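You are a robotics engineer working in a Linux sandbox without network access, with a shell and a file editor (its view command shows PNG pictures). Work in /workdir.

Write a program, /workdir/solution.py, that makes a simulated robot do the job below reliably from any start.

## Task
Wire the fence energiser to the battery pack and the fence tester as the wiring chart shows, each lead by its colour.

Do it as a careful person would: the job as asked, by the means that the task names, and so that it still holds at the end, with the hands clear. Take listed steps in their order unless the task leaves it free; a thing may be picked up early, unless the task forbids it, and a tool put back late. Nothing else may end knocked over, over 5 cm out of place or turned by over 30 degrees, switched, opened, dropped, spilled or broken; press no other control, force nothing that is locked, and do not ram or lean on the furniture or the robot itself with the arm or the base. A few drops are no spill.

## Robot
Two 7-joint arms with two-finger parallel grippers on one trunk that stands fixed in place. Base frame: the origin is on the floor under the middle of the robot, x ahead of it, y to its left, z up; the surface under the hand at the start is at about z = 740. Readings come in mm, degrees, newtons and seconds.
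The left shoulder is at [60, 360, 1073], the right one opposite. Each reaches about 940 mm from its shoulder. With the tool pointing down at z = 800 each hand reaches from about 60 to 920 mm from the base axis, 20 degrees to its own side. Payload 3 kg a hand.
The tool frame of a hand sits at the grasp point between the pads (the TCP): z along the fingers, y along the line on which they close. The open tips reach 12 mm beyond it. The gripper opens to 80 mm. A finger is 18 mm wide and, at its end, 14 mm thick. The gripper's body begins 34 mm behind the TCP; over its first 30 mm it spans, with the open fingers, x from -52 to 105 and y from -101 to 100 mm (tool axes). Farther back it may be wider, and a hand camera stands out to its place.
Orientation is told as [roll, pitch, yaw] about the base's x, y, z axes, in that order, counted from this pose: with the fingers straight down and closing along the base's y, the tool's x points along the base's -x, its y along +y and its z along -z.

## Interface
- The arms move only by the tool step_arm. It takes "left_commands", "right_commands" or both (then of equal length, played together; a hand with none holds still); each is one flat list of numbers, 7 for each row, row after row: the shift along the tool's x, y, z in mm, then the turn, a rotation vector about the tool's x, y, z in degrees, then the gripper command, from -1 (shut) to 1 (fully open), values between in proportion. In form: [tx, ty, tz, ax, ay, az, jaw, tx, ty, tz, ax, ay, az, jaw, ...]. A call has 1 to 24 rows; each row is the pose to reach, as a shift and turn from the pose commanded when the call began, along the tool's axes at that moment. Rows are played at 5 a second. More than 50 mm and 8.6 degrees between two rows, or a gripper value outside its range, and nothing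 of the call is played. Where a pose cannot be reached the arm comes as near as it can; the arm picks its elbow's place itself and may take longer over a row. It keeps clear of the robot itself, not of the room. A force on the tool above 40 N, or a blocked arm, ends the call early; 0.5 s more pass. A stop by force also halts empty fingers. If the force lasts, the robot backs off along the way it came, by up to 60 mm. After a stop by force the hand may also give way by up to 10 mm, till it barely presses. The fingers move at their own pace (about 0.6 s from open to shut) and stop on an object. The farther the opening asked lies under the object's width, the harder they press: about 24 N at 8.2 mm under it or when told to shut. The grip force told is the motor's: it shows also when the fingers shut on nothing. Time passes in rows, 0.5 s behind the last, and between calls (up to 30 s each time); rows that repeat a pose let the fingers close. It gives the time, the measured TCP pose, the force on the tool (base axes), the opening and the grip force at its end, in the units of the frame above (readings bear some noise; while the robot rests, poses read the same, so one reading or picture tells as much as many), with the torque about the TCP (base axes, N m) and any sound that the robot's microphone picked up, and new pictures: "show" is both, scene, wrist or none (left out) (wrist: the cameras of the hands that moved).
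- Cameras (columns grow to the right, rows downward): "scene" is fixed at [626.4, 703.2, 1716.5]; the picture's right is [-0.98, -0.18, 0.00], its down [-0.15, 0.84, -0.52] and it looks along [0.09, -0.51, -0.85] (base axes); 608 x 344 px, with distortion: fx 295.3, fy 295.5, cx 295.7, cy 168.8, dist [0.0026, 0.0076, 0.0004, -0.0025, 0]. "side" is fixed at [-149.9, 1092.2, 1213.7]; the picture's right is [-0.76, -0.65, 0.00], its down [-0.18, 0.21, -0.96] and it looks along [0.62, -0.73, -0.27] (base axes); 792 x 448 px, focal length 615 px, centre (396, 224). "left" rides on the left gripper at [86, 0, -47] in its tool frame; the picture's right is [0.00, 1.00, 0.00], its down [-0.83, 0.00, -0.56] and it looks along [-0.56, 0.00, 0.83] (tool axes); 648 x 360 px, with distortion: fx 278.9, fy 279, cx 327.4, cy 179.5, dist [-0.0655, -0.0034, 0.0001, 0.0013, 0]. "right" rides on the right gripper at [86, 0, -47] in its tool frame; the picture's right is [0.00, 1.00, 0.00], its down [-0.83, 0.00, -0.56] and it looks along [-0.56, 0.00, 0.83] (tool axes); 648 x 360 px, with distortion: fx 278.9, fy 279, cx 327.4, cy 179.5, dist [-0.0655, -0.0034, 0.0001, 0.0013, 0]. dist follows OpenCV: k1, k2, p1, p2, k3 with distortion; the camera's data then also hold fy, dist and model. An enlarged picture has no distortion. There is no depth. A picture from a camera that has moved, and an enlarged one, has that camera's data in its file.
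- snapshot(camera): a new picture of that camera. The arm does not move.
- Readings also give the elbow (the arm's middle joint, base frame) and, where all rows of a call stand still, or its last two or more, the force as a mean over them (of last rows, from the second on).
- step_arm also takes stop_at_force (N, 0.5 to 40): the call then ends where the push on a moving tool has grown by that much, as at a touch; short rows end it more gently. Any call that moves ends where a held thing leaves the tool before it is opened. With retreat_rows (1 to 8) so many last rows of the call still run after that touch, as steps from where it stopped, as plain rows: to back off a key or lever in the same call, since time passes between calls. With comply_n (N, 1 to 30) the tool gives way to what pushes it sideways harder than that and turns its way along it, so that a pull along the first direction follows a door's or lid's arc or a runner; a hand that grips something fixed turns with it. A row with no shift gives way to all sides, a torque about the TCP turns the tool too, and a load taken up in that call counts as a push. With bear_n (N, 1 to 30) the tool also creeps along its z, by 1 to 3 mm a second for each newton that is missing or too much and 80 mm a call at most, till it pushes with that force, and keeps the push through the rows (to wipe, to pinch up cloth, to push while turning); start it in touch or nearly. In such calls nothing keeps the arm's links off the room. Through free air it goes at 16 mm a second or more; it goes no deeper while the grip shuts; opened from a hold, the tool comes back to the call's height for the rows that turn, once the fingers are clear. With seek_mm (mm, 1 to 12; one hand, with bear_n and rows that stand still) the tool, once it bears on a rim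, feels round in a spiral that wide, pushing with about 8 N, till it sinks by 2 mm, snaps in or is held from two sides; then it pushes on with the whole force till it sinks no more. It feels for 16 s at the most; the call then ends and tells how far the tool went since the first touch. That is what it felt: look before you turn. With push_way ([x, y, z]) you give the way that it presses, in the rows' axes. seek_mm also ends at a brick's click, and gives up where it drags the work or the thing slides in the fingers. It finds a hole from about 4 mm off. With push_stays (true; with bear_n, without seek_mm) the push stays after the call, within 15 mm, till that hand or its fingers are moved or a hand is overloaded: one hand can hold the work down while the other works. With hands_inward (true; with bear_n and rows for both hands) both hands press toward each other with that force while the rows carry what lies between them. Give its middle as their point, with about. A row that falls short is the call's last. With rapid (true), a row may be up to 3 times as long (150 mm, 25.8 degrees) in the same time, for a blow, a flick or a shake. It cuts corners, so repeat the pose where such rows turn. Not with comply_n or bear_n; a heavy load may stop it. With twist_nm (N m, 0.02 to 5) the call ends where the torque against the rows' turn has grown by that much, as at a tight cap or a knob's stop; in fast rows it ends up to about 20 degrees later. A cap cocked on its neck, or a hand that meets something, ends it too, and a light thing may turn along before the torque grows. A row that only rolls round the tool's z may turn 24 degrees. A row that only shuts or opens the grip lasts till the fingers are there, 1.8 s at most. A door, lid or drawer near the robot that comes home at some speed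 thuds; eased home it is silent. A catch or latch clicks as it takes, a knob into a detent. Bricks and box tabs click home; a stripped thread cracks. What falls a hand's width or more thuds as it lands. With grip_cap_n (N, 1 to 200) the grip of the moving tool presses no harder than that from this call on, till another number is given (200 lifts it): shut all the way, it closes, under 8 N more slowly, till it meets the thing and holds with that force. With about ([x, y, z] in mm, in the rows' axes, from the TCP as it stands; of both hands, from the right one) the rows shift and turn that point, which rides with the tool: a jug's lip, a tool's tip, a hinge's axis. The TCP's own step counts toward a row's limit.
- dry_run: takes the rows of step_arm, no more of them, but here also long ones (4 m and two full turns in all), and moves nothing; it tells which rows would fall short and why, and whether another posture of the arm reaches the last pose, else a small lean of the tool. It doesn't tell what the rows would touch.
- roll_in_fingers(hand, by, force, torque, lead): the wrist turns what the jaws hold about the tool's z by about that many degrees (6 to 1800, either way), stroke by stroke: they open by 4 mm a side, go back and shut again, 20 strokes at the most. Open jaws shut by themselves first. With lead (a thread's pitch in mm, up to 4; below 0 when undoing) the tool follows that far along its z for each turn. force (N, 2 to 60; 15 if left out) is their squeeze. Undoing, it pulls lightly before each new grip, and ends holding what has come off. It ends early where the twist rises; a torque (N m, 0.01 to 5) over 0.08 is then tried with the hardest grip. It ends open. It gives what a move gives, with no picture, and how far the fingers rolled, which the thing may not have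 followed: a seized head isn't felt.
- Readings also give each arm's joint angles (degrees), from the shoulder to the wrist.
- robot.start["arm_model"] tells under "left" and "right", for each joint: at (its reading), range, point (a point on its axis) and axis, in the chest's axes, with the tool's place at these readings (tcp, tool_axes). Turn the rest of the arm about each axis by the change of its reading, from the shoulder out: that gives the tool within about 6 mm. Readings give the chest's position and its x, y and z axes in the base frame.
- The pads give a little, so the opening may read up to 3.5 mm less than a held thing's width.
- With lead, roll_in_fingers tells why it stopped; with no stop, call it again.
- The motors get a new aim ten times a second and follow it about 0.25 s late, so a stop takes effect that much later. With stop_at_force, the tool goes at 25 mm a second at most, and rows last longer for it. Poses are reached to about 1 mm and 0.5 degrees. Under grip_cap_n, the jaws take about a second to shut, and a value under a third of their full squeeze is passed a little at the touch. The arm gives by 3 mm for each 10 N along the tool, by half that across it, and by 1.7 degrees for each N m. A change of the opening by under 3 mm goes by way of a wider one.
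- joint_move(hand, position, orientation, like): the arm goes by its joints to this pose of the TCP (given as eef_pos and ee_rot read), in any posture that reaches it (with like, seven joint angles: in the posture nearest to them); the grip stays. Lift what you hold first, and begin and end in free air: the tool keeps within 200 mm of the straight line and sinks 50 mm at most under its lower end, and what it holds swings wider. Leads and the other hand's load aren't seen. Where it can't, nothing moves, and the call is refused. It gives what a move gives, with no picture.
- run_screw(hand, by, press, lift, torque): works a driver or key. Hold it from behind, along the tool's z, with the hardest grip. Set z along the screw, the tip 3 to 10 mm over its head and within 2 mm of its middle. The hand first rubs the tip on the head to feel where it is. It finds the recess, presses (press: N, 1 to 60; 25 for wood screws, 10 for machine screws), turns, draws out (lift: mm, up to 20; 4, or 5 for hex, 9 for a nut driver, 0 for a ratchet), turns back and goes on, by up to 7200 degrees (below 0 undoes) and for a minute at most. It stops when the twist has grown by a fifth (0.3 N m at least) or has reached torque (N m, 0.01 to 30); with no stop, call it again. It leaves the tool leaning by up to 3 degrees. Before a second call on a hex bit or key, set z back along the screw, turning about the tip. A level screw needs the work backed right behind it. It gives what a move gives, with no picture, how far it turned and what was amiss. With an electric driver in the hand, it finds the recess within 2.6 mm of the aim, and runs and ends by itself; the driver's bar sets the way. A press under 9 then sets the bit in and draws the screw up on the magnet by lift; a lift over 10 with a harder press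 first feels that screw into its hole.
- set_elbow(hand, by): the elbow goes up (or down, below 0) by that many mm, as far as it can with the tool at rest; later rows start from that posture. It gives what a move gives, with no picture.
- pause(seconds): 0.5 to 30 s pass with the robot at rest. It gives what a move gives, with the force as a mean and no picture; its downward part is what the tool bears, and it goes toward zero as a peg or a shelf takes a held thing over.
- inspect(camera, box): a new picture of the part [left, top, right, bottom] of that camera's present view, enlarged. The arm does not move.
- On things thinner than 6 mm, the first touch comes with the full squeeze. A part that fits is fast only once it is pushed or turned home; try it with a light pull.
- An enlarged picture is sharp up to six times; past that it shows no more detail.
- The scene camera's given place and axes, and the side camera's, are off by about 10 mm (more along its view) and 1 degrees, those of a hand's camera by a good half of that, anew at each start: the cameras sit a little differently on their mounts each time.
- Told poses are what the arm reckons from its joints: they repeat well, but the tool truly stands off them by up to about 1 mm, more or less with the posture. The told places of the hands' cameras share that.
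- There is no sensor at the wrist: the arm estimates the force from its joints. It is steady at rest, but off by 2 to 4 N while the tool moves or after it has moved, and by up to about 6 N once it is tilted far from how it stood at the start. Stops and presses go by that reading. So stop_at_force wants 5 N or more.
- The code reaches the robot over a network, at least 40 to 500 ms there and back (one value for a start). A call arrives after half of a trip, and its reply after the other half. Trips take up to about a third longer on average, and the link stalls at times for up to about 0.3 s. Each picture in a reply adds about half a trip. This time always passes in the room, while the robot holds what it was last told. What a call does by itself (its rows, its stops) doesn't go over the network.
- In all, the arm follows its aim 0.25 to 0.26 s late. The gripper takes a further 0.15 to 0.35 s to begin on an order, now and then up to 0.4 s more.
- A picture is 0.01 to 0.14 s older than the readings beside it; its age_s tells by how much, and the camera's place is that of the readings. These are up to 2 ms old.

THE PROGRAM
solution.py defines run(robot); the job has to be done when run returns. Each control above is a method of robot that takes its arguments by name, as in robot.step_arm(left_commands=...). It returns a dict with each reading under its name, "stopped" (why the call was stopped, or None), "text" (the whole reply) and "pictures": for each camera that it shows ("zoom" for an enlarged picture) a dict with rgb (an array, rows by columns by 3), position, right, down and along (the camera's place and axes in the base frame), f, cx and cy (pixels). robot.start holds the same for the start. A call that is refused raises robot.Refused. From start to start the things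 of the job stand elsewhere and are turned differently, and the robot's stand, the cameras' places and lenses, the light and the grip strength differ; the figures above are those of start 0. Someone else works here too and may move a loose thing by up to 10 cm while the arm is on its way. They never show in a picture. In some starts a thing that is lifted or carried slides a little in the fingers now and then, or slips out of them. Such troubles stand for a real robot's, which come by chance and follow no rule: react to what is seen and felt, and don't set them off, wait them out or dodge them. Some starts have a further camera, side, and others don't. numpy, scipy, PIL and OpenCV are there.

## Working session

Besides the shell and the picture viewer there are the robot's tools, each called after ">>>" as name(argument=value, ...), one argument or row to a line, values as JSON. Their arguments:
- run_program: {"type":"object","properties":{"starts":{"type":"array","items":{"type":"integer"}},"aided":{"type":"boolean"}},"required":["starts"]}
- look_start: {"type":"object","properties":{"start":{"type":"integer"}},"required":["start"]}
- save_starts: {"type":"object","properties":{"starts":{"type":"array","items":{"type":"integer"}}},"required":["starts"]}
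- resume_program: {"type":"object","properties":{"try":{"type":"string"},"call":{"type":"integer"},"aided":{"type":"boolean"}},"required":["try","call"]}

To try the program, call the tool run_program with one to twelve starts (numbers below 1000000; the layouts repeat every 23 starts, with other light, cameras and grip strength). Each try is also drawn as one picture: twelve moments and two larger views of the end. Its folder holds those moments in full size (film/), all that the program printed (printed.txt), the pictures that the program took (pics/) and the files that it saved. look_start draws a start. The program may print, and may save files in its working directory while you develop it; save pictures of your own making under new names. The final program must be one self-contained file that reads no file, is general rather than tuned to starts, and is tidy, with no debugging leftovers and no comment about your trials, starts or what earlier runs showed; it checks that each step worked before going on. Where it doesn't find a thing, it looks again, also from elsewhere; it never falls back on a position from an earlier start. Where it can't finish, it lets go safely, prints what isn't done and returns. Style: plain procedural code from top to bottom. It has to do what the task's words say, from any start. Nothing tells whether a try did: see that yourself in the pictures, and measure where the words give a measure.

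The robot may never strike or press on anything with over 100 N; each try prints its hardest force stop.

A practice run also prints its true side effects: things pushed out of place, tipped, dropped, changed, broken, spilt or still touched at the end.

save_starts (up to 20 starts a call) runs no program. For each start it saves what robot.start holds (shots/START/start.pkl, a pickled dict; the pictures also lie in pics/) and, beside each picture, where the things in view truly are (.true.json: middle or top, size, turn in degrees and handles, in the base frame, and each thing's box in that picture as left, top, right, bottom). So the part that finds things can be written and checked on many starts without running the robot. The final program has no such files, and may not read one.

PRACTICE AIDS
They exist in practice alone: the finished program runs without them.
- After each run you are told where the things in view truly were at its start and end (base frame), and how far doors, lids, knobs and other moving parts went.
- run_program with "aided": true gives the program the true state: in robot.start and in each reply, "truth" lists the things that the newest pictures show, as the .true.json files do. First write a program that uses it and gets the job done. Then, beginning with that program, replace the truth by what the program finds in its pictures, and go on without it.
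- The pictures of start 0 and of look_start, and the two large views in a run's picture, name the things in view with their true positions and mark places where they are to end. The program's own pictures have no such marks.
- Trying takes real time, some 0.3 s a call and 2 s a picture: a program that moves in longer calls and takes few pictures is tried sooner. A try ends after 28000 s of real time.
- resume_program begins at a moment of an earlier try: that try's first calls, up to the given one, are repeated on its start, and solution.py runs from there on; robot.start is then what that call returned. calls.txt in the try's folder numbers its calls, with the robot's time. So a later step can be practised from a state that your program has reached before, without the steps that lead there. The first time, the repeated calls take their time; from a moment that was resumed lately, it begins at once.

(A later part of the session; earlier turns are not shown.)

>>> run_program(
  starts=[1043,1026,1085,1102,1063,1106,1032,1099,1112,1045,1001,1071],
)

```text
start 1043: the program ran to its end; ended at 642 s after 270 calls; force stops 0; side effects: none; picture: runs/039_start1043/film.png
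truly, at the start (base frame, mm): red lead middle [633.0, 397.0, 743.0]; red plug middle [746.0, 448.0, 746.0], turned -82.0 degrees; red plug middle [755.0, 380.0, 746.0], turned -82.0 degrees; black lead middle [795.0, 498.0, 743.0]; black plug middle [894.0, 561.0, 746.0], turned -65.0 degrees; black plug middle [923.0, 500.0, 746.0], turned -65.0 degrees; green lead middle [757.0, -172.0, 746.0]; green plug middle [887.0, -175.0, 746.0], turned -126.0 degrees; green plug middle [847.0, -230.0, 746.0], turned -126.0 degrees; orange lead middle [602.0, -261.0, 743.0]; orange plug middle [711.0, -204.0, 746.0], turned -78.0 degrees; orange plug middle [725.0, -270.0, 746.0], turned -78.0 degrees; battery pack middle [776.0, 288.0, 811.0], turned -88.0 degrees; fence tester middle [789.0, -79.0, 795.0], turned -90.0 degrees; fence energiser middle [789.0, 104.0, 800.0], turned -88.0 degrees
truly, at the end (base frame, mm): red lead middle [605.0, 237.0, 757.0]; red plug middle [712.0, 312.0, 780.0], turned -88.0 degrees; red plug middle [727.0, 177.0, 780.0], turned -88.0 degrees; black lead middle [607.0, 197.0, 758.0]; black plug middle [714.0, 260.0, 780.0], turned -88.0 degrees; black plug middle [728.0, 128.0, 780.0], turned -88.0 degrees; green lead middle [623.0, -28.0, 758.0]; green plug middle [730.0, 76.0, 780.0], turned -88.0 degrees; green plug middle [733.0, -104.0, 780.0], turned -91.0 degrees; orange lead middle [616.0, -11.0, 760.0]; orange plug middle [732.0, 27.0, 780.0], turned -88.0 degrees; orange plug middle [733.0, -52.0, 780.0], turned -90.0 degrees; battery pack middle [776.0, 288.0, 811.0], turned -88.0 degrees; label middle [788.0, 695.0, 815.0], turned -90.0 degrees; fence tester middle [796.0, -78.0, 795.0], turned -90.0 degrees; follower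 middle [755.0, -500.0, 760.0], turned -90.0 degrees

start 1026: the program ran to its end; ended at 727 s after 281 calls; force stops 0; side effects: none; picture: runs/039_start1026/film.png
truly, at the start (base frame, mm): red lead middle [755.0, 563.0, 743.0]; red plug middle [878.0, 566.0, 746.0], turned -105.0 degrees; red plug middle [861.0, 500.0, 746.0], turned -105.0 degrees; black lead middle [677.0, 627.0, 744.0]; black plug middle [801.0, 637.0, 746.0], turned -101.0 degrees; black plug middle [787.0, 571.0, 746.0], turned -102.0 degrees; green lead middle [570.0, -98.0, 741.0]; green plug middle [690.0, -67.0, 746.0], turned -91.0 degrees; green plug middle [688.0, -135.0, 746.0], turned -91.0 degrees; orange lead middle [751.0, -149.0, 743.0]; orange plug middle [874.0, -110.0, 746.0], turned -114.0 degrees; orange plug middle [847.0, -172.0, 746.0], turned -114.0 degrees; battery pack middle [761.0, 382.0, 811.0], turned -88.0 degrees; fence tester middle [795.0, 20.0, 795.0], turned -90.0 degrees; fence energiser middle [785.0, 200.0, 800.0], turned -91.0 degrees
truly, at the end (base frame, mm): red lead middle [601.0, 330.0, 757.0]; red plug middle [702.0, 407.0, 780.0], turned -88.0 degrees; red plug middle [728.0, 278.0, 780.0], turned -92.0 degrees; black lead middle [601.0, 284.0, 756.0]; black plug middle [702.0, 356.0, 780.0], turned -90.0 degrees; black plug middle [726.0, 229.0, 780.0], turned -92.0 degrees; green lead middle [619.0, 86.0, 759.0]; green plug middle [724.0, 177.0, 780.0], turned -92.0 degrees; green plug middle [733.0, -6.0, 780.0], turned -90.0 degrees; orange lead middle [618.0, 59.0, 760.0]; orange plug middle [723.0, 128.0, 780.0], turned -92.0 degrees; orange plug middle [733.0, 46.0, 780.0], turned -90.0 degrees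; battery pack middle [765.0, 382.0, 811.0], turned -90.0 degrees; label middle [788.0, 795.0, 815.0], turned -90.0 degrees; fence tester middle [796.0, 20.0, 795.0], turned -90.0 degrees; follower middle [755.0, -400.0, 760.0], turned -90.0 degrees

start 1085: the program ran to its end; ended at 852 s after 333 calls; force stops 0; side effects: none; picture: runs/039_start1085/film.png
truly, at the start (base frame, mm): red lead middle [810.0, 469.0, 743.0]; red plug middle [925.0, 428.0, 746.0], turned -126.0 degrees; red plug middle [887.0, 371.0, 746.0], turned -127.0 degrees; black lead middle [745.0, 483.0, 745.0]; black plug middle [869.0, 491.0, 747.0], turned -100.0 degrees; black plug middle [854.0, 425.0, 747.0], turned -102.0 degrees; green lead middle [800.0, -209.0, 745.0]; green plug middle [917.0, -188.0, 746.0], turned -101.0 degrees; green plug middle [918.0, -257.0, 746.0], turned -98.0 degrees; orange lead middle [728.0, -193.0, 743.0]; orange plug middle [851.0, -209.0, 746.0], turned -109.0 degrees; orange plug middle [824.0, -268.0, 746.0], turned -110.0 degrees; fence tester middle [795.0, -80.0, 795.0], turned -90.0 degrees; fence energiser middle [795.0, 100.0, 800.0], turned -90.0 degrees; battery pack middle [777.0, 285.0, 811.0], turned -84.0 degrees
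truly, at the end (base frame, mm): red lead middle [608.0, 224.0, 758.0]; red plug middle [711.0, 304.0, 779.0], turned -84.0 degrees; red plug middle [733.0, 175.0, 780.0], turned -90.0 degrees; black lead middle [611.0, 178.0, 758.0]; black plug middle [717.0, 252.0, 780.0], turned -84.0 degrees; black plug middle [733.0, 126.0, 780.0], turned -90.0 degrees; green lead middle [622.0, -15.0, 760.0]; green plug middle [733.0, 74.0, 780.0], turned -90.0 degrees; green plug middle [733.0, -106.0, 780.0], turned -90.0 degrees; orange lead middle [616.0, -7.0, 760.0]; orange plug middle [733.0, 25.0, 780.0], turned -90.0 degrees; orange plug middle [733.0, -54.0, 780.0], turned -91.0 degrees; battery pack middle [777.0, 285.0, 811.0], turned -84.0 degrees; label middle [788.0, 695.0, 815.0], turned -90.0 degrees; fence tester middle [796.0, -80.0, 795.0], turned -90.0 degrees; follower middle [755.0, -500.0, 760.0], turned -90.0 degrees

start 1102: the program ran to its end; ended at 659 s after 287 calls; force stops 0; side effects: none; picture: runs/039_start1102/film.png
truly, at the start (base frame, mm): red lead middle [621.0, 404.0, 743.0]; red plug middle [734.0, 453.0, 746.0], turned -83.0 degrees; red plug middle [743.0, 385.0, 746.0], turned -83.0 degrees; black lead middle [792.0, 592.0, 743.0]; black plug middle [917.0, 564.0, 746.0], turned -129.0 degrees; black plug middle [875.0, 511.0, 746.0], turned -129.0 degrees; green lead middle [807.0, -214.0, 743.0]; green plug middle [923.0, -171.0, 746.0], turned -86.0 degrees; green plug middle [928.0, -239.0, 746.0], turned -86.0 degrees; orange lead middle [813.0, -311.0, 743.0]; orange plug middle [933.0, -279.0, 746.0], turned -91.0 degrees; orange plug middle [932.0, -347.0, 746.0], turned -91.0 degrees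; battery pack middle [780.0, 282.0, 811.0], turned -91.0 degrees; fence energiser middle [795.0, 100.0, 800.0], turned -90.0 degrees; goat cheese middle [755.0, -590.0, 771.0], turned -90.0 degrees; cheese mould middle [745.0, -684.0, 768.0], turned -90.0 degrees
truly, at the end (base frame, mm): red lead middle [612.0, 234.0, 758.0]; red plug middle [718.0, 309.0, 780.0], turned -91.0 degrees; red plug middle [733.0, 175.0, 780.0], turned -90.0 degrees; black lead middle [613.0, 172.0, 760.0]; black plug middle [717.0, 257.0, 779.0], turned -91.0 degrees; black plug middle [733.0, 126.0, 780.0], turned -90.0 degrees; green lead middle [623.0, -16.0, 759.0]; green plug middle [733.0, 74.0, 780.0], turned -90.0 degrees; green plug middle [733.0, -113.0, 780.0], turned -90.0 degrees; orange lead middle [617.0, -20.0, 759.0]; orange plug middle [733.0, 25.0, 780.0], turned -90.0 degrees; orange plug middle [733.0, -61.0, 780.0], turned -90.0 degrees; battery pack middle [781.0, 282.0, 811.0], turned -91.0 degrees; label middle [788.0, 695.0, 815.0], turned -90.0 degrees; fence tester middle [796.0, -87.0, 795.0], turned -90.0 degrees; follower middle [755.0, -500.0, 760.0], turned -90.0 degrees

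start 1063: the program ran to its end; ended at 578 s after 248 calls; force stops 0; side effects: none; picture: runs/039_start1063/film.png
truly, at the start (base frame, mm): red lead middle [793.0, 427.0, 743.0]; red plug middle [908.0, 473.0, 746.0], turned -84.0 degrees; red plug middle [915.0, 405.0, 746.0], turned -84.0 degrees; black lead middle [639.0, 552.0, 743.0]; black plug middle [762.0, 563.0, 746.0], turned -101.0 degrees; black plug middle [750.0, 497.0, 746.0], turned -101.0 degrees; green lead middle [600.0, -283.0, 744.0]; green plug middle [685.0, -189.0, 746.0], turned -55.0 degrees; green plug middle [713.0, -244.0, 747.0], turned -60.0 degrees; orange lead middle [687.0, -323.0, 743.0]; orange plug middle [797.0, -268.0, 746.0], turned -80.0 degrees; orange plug middle [810.0, -335.0, 746.0], turned -79.0 degrees; fence tester middle [795.0, -80.0, 795.0], turned -90.0 degrees; fence energiser middle [795.0, 100.0, 800.0], turned -90.0 degrees
truly, at the end (base frame, mm): red lead middle [618.0, 238.0, 759.0]; red plug middle [731.0, 308.0, 780.0], turned -91.0 degrees; red plug middle [733.0, 175.0, 780.0], turned -90.0 degrees; black lead middle [617.0, 192.0, 760.0]; black plug middle [730.0, 257.0, 780.0], turned -91.0 degrees; black plug middle [733.0, 126.0, 780.0], turned -90.0 degrees; green lead middle [622.0, -15.0, 759.0]; green plug middle [733.0, 74.0, 780.0], turned -90.0 degrees; green plug middle [733.0, -106.0, 780.0], turned -90.0 degrees; orange lead middle [616.0, -12.0, 760.0]; orange plug middle [733.0, 25.0, 780.0], turned -90.0 degrees; orange plug middle [733.0, -54.0, 780.0], turned -90.0 degrees; label middle [788.0, 695.0, 815.0], turned -90.0 degrees; battery pack middle [794.0, 281.0, 811.0], turned -91.0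 degrees; fence tester middle [796.0, -80.0, 795.0], turned -90.0 degrees; follower middle [755.0, -500.0, 760.0], turned -90.0 degrees

start 1106: the program ran to its end; ended at 734 s after 298 calls; force stops 0; side effects: none; picture: runs/039_start1106/film.png
truly, at the start (base frame, mm): red lead middle [728.0, 383.0, 743.0]; red plug middle [832.0, 448.0, 746.0], turned -71.0 degrees; red plug middle [853.0, 383.0, 746.0], turned -71.0 degrees; black lead middle [763.0, 523.0, 743.0]; black plug middle [866.0, 591.0, 746.0], turned -73.0 degrees; black plug middle [886.0, 526.0, 746.0], turned -73.0 degrees; green lead middle [588.0, -226.0, 743.0]; green plug middle [708.0, -196.0, 746.0], turned -92.0 degrees; green plug middle [705.0, -264.0, 747.0], turned -92.0 degrees; orange lead middle [693.0, -284.0, 743.0]; orange plug middle [787.0, -205.0, 746.0], turned -66.0 degrees; orange plug middle [815.0, -267.0, 746.0], turned -66.0 degrees; fence tester middle [781.0, -86.0, 795.0], turned -88.0 degrees; fence energiser middle [795.0, 100.0, 800.0], turned -90.0 degrees; battery pack middle [791.0, 287.0, 811.0], turned -87.0 degrees
truly, at the end (base frame, mm): red lead middle [615.0, 238.0, 759.0]; red plug middle [727.0, 309.0, 780.0], turned -86.0 degrees; red plug middle [733.0, 175.0, 780.0], turned -90.0 degrees; black lead middle [616.0, 186.0, 760.0]; black plug middle [730.0, 257.0, 780.0], turned -86.0 degrees; black plug middle [733.0, 126.0, 780.0], turned -90.0 degrees; green lead middle [623.0, -19.0, 759.0]; green plug middle [733.0, 73.0, 780.0], turned -90.0 degrees; green plug middle [733.0, -112.0, 780.0], turned -91.0 degrees; orange lead middle [616.0, -14.0, 760.0]; orange plug middle [733.0, 25.0, 780.0],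 turned -90.0 degrees; orange plug middle [733.0, -61.0, 780.0], turned -89.0 degrees; battery pack middle [791.0, 287.0, 811.0], turned -86.0 degrees; label middle [788.0, 695.0, 815.0], turned -90.0 degrees; fence tester middle [796.0, -86.0, 795.0], turned -90.0 degrees; follower middle [755.0, -500.0, 760.0], turned -90.0 degrees

start 1032: the program ran to its end; ended at 760 s after 281 calls; force stops 0; side effects: none; picture: runs/039_start1032/film.png
truly, at the start (base frame, mm): red lead middle [700.0, 392.0, 743.0]; red plug middle [816.0, 432.0, 746.0], turned -87.0 degrees; red plug middle [820.0, 364.0, 746.0], turned -87.0 degrees; black lead middle [761.0, 559.0, 743.0]; black plug middle [884.0, 548.0, 746.0], turned -111.0 degrees; black plug middle [859.0, 484.0, 746.0], turned -111.0 degrees; green lead middle [796.0, -196.0, 743.0]; green plug middle [923.0, -215.0, 746.0], turned -123.0 degrees; green plug middle [886.0, -272.0, 746.0], turned -123.0 degrees; orange lead middle [594.0, -280.0, 743.0]; orange plug middle [717.0, -291.0, 746.0], turned -111.0 degrees; orange plug middle [693.0, -354.0, 746.0], turned -111.0 degrees; battery pack middle [795.0, 280.0, 811.0], turned -90.0 degrees; fence tester middle [773.0, -89.0, 795.0], turned -92.0 degrees; fence energiser middle [795.0, 100.0, 800.0], turned -90.0 degrees
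truly, at the end (base frame, mm): red lead middle [618.0, 238.0, 759.0]; red plug middle [732.0, 306.0, 780.0], turned -90.0 degrees; red plug middle [733.0, 175.0, 780.0], turned -90.0 degrees; black lead middle [617.0, 188.0, 760.0]; black plug middle [732.0, 254.0, 780.0], turned -90.0 degrees; black plug middle [733.0, 126.0, 780.0], turned -90.0 degrees; green lead middle [622.0, -25.0, 762.0]; green plug middle [733.0, 74.0, 780.0], turned -90.0 degrees; green plug middle [733.0, -114.0, 780.0], turned -91.0 degrees; orange lead middle [617.0, -11.0, 758.0]; orange plug middle [733.0, 25.0, 780.0], turned -90.0 degrees; orange plug middle [733.0, -63.0, 780.0], turned -90.0 degrees; label middle [788.0, 695.0, 815.0], turned -90.0 degrees; fence tester middle [796.0, -89.0, 795.0], turned -90.0 degrees; battery pack middle [795.0, 280.0, 811.0], turned -90.0 degrees; follower middle [755.0, -500.0, 760.0], turned -90.0 degrees

start 1099: the program ran to its end; ended at 579 s after 248 calls; force stops 0; side effects: none; picture: runs/039_start1099/film.png
truly, at the start (base frame, mm): red lead middle [816.0, 394.0, 743.0]; red plug middle [939.0, 394.0, 746.0], turned -105.0 degrees; red plug middle [922.0, 330.0, 746.0], turned -110.0 degrees; black lead middle [572.0, 398.0, 742.0]; black plug middle [665.0, 478.0, 746.0], turned -65.0 degrees; black plug middle [693.0, 417.0, 746.0], turned -65.0 degrees; green lead middle [623.0, -191.0, 743.0]; green plug middle [744.0, -165.0, 746.0], turned -93.0 degrees; green plug middle [740.0, -232.0, 746.0], turned -93.0 degrees; orange lead middle [682.0, -325.0, 743.0]; orange plug middle [802.0, -298.0, 746.0], turned -93.0 degrees; orange plug middle [798.0, -366.0, 746.0], turned -93.0 degrees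; fence tester middle [795.0, -80.0, 795.0], turned -90.0 degrees; fence energiser middle [795.0, 100.0, 800.0], turned -90.0 degrees; battery pack middle [795.0, 280.0, 811.0], turned -90.0 degrees
truly, at the end (base frame, mm): red lead middle [618.0, 237.0, 760.0]; red plug middle [732.0, 305.0, 780.0], turned -90.0 degrees; red plug middle [733.0, 175.0, 780.0], turned -90.0 degrees; black lead middle [618.0, 184.0, 759.0]; black plug middle [733.0, 253.0, 780.0], turned -90.0 degrees; black plug middle [733.0, 125.0, 780.0], turned -90.0 degrees; green lead middle [622.0, -15.0, 759.0]; green plug middle [733.0, 73.0, 780.0], turned -90.0 degrees; green plug middle [733.0, -106.0, 780.0], turned -90.0 degrees; orange lead middle [616.0, -11.0, 760.0]; orange plug middle [733.0, 24.0, 780.0], turned -90.0 degrees; orange plug middle [733.0, -54.0, 780.0], turned -90.0 degrees; label middle [788.0, 695.0, 815.0], turned -90.0 degrees; battery pack middle [795.0, 279.0, 811.0], turned -90.0 degrees; fence tester middle [796.0, -80.0, 795.0], turned -90.0 degrees; follower middle [755.0, -500.0, 760.0], turned -90.0 degrees

start 1112: the program ran to its end; ended at 733 s after 290 calls; force stops 0; side effects: none; picture: runs/039_start1112/film.png
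truly, at the start (base frame, mm): red lead middle [633.0, 397.0, 743.0]; red plug middle [746.0, 448.0, 746.0], turned -82.0 degrees; red plug middle [755.0, 380.0, 746.0], turned -82.0 degrees; black lead middle [795.0, 498.0, 743.0]; black plug middle [894.0, 561.0, 746.0], turned -65.0 degrees; black plug middle [923.0, 500.0, 746.0], turned -65.0 degrees; green lead middle [757.0, -172.0, 746.0]; green plug middle [887.0, -175.0, 746.0], turned -126.0 degrees; green plug middle [847.0, -230.0, 746.0], turned -126.0 degrees; orange lead middle [602.0, -261.0, 743.0]; orange plug middle [711.0, -204.0, 746.0], turned -78.0 degrees; orange plug middle [725.0, -270.0, 746.0], turned -78.0 degrees; fence tester middle [789.0, -79.0, 795.0], turned -90.0 degrees; battery pack middle [776.0, 288.0, 811.0], turned -88.0 degrees; follower middle [755.0, -500.0, 760.0], turned -90.0 degrees; fence energiser middle [789.0, 104.0, 800.0], turned -88.0 degrees
truly, at the end (base frame, mm): red lead middle [605.0, 236.0, 757.0]; red plug middle [712.0, 312.0, 780.0], turned -88.0 degrees; red plug middle [725.0, 177.0, 780.0], turned -88.0 degrees; black lead middle [606.0, 196.0, 758.0]; black plug middle [714.0, 260.0, 780.0], turned -88.0 degrees; black plug middle [727.0, 128.0, 780.0], turned -88.0 degrees; green lead middle [624.0, -34.0, 760.0]; green plug middle [729.0, 76.0, 780.0], turned -87.0 degrees; green plug middle [733.0, -104.0, 780.0], turned -91.0 degrees; orange lead middle [615.0, -11.0, 759.0]; orange plug middle [731.0, 27.0, 780.0], turned -88.0 degrees; orange plug middle [733.0, -53.0, 779.0], turned -89.0 degrees; battery pack middle [776.0, 288.0, 811.0], turned -88.0 degrees; label middle [788.0, 695.0, 815.0], turned -90.0 degrees; fence tester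 middle [796.0, -78.0, 795.0], turned -90.0 degrees; follower middle [755.0, -500.0, 760.0], turned -90.0 degrees

start 1045: the program ran to its end; ended at 850 s after 364 calls; force stops 0; side effects: none; picture: runs/039_start1045/film.png
truly, at the start (base frame, mm): red lead middle [756.0, 447.0, 746.0]; red plug middle [885.0, 458.0, 746.0], turned -116.0 degrees; red plug middle [855.0, 397.0, 746.0], turned -116.0 degrees; black lead middle [586.0, 420.0, 742.0]; black plug middle [694.0, 481.0, 746.0], turned -77.0 degrees; black plug middle [710.0, 415.0, 746.0], turned -77.0 degrees; green lead middle [632.0, -215.0, 743.0]; green plug middle [748.0, -171.0, 746.0], turned -85.0 degrees; green plug middle [754.0, -238.0, 746.0], turned -85.0 degrees; orange lead middle [772.0, -356.0, 743.0]; orange plug middle [846.0, -257.0, 746.0], turned -53.0 degrees; orange plug middle [887.0, -311.0, 746.0], turned -53.0 degrees; fence tester middle [795.0, -80.0, 795.0], turned -90.0 degrees; battery pack middle [791.0, 281.0, 811.0], turned -89.0 degrees; fence energiser middle [795.0, 100.0, 800.0], turned -90.0 degrees
truly, at the end (base frame, mm): red lead middle [620.0, 215.0, 761.0]; red plug middle [727.0, 305.0, 780.0], turned -88.0 degrees; red plug middle [733.0, 175.0, 780.0], turned -90.0 degrees; black lead middle [631.0, 179.0, 763.0]; black plug middle [733.0, 126.0, 780.0], turned -90.0 degrees; black plug middle [729.0, 253.0, 780.0], turned -90.0 degrees; green lead middle [622.0, -13.0, 759.0]; green plug middle [733.0, 74.0, 780.0], turned -90.0 degrees; green plug middle [733.0, -106.0, 780.0], turned -90.0 degrees; orange lead middle [616.0, -15.0, 760.0]; orange plug middle [733.0, 25.0, 780.0], turned -90.0 degrees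; orange plug middle [733.0, -54.0, 780.0], turned -90.0 degrees; label middle [788.0, 695.0, 815.0], turned -90.0 degrees; battery pack middle [791.0, 281.0, 811.0], turned -88.0 degrees; fence tester middle [796.0, -80.0, 795.0], turned -90.0 degrees; follower middle [755.0, -500.0, 760.0], turned -90.0 degrees

start 1001: the program ran to its end; ended at 873 s after 358 calls; force stops 0; side effects: none; picture: runs/039_start1001/film.png
truly, at the start (base frame, mm): red lead middle [636.0, 406.0, 743.0]; red plug middle [756.0, 435.0, 746.0], turned -93.0 degrees; red plug middle [754.0, 367.0, 746.0], turned -91.0 degrees; black lead middle [711.0, 415.0, 744.0]; black plug middle [812.0, 472.0, 746.0], turned -79.0 degrees; black plug middle [844.0, 402.0, 746.0], turned -81.0 degrees; green lead middle [596.0, -222.0, 743.0]; green plug middle [680.0, -132.0, 746.0], turned -59.0 degrees; green plug middle [715.0, -190.0, 746.0], turned -59.0 degrees; orange lead middle [773.0, -226.0, 743.0]; orange plug middle [900.0, -206.0, 746.0], turned -108.0 degrees; orange plug middle [879.0, -271.0, 746.0], turned -108.0 degrees; fence tester middle [777.0, -85.0, 795.0], turned -95.0 degrees; fence energiser middle [795.0, 100.0, 800.0], turned -90.0 degrees; battery pack middle [795.0, 280.0, 811.0], turned -90.0 degrees
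truly, at the end (base frame, mm): red lead middle [618.0, 237.0, 759.0]; red plug middle [732.0, 306.0, 780.0], turned -90.0 degrees; red plug middle [733.0, 175.0, 780.0], turned -90.0 degrees; black lead middle [618.0, 186.0, 758.0]; black plug middle [732.0, 254.0, 780.0], turned -90.0 degrees; black plug middle [733.0, 126.0, 780.0], turned -90.0 degrees; green lead middle [619.0, -11.0, 759.0]; green plug middle [733.0, 74.0, 780.0], turned -90.0 degrees; green plug middle [727.0, -106.0, 780.0], turned -95.0 degrees; orange lead middle [616.0, -20.0, 760.0]; orange plug middle [733.0, 25.0, 780.0], turned -90.0 degrees; orange plug middle [730.0, -55.0, 780.0], turned -93.0 degrees; label middle [788.0, 695.0, 815.0], turned -90.0 degrees; fence tester middle [792.0, -85.0, 795.0], turned -94.0 degrees; battery pack middle [795.0, 280.0, 811.0], turned -90.0 degrees; follower middle [755.0, -500.0, 760.0], turned -90.0 degrees

start 1071: the program ran to its end; ended at 659 s after 285 calls; force stops 0; side effects: none; picture: runs/039_start1071/film.png
truly, at the start (base frame, mm): red lead middle [725.0, 410.0, 743.0]; red plug middle [846.0, 439.0, 746.0], turned -92.0 degrees; red plug middle [843.0, 371.0, 746.0], turned -92.0 degrees; black lead middle [713.0, 557.0, 743.0]; black plug middle [835.0, 580.0, 746.0], turned -95.0 degrees; black plug middle [829.0, 512.0, 746.0], turned -95.0 degrees; green lead middle [603.0, -232.0, 743.0]; green plug middle [719.0, -189.0, 747.0], turned -86.0 degrees; green plug middle [724.0, -257.0, 746.0], turned -86.0 degrees; orange lead middle [718.0, -190.0, 743.0]; orange plug middle [841.0, -178.0, 746.0], turned -101.0 degrees; orange plug middle [828.0, -245.0, 746.0], turned -101.0 degrees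; fence tester middle [775.0, -84.0, 795.0], turned -90.0 degrees; battery pack middle [795.0, 280.0, 811.0], turned -90.0 degrees
truly, at the end (base frame, mm): red lead middle [618.0, 236.0, 759.0]; red plug middle [732.0, 306.0, 780.0], turned -90.0 degrees; red plug middle [733.0, 175.0, 780.0], turned -90.0 degrees; black lead middle [617.0, 188.0, 760.0]; black plug middle [732.0, 254.0, 780.0], turned -90.0 degrees; black plug middle [733.0, 126.0, 780.0], turned -90.0 degrees; green lead middle [617.0, -14.0, 759.0]; green plug middle [733.0, 74.0, 780.0], turned -90.0 degrees; green plug middle [722.0, -108.0, 780.0], turned -92.0 degrees; orange lead middle [612.0, -8.0, 760.0]; orange plug middle [733.0, 25.0, 780.0], turned -90.0 degrees; orange plug middle [724.0, -57.0, 780.0], turned -90.0 degrees; fence tester middle [786.0, -84.0, 795.0], turned -91.0 degrees; label middle [788.0, 695.0, 815.0], turned -90.0 degrees; battery pack middle [795.0, 280.0, 811.0], turned -90.0 degrees; follower middle [755.0, -500.0, 760.0], turned -90.0 degrees
```

```bash
cd /workdir && for d in runs/039_*; do echo "$d: $(wc -c < $d/printed.txt 2>/dev/null) $(cat $d/printed.txt | head -3)"; done; ls runs/039_start1045
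```

```text
runs/039_start1001: 0 
runs/039_start1026: 0 
runs/039_start1032: 0 
runs/039_start1043: 0 
runs/039_start1045: 0 
runs/039_start1063: 0 
runs/039_start1071: 0 
runs/039_start1085: 0 
runs/039_start1099: 0 
runs/039_start1102: 0 
runs/039_start1106: 0 
runs/039_start1112: 0 
calls.txt
film
film.png
pics
printed.txt
solution.py
```

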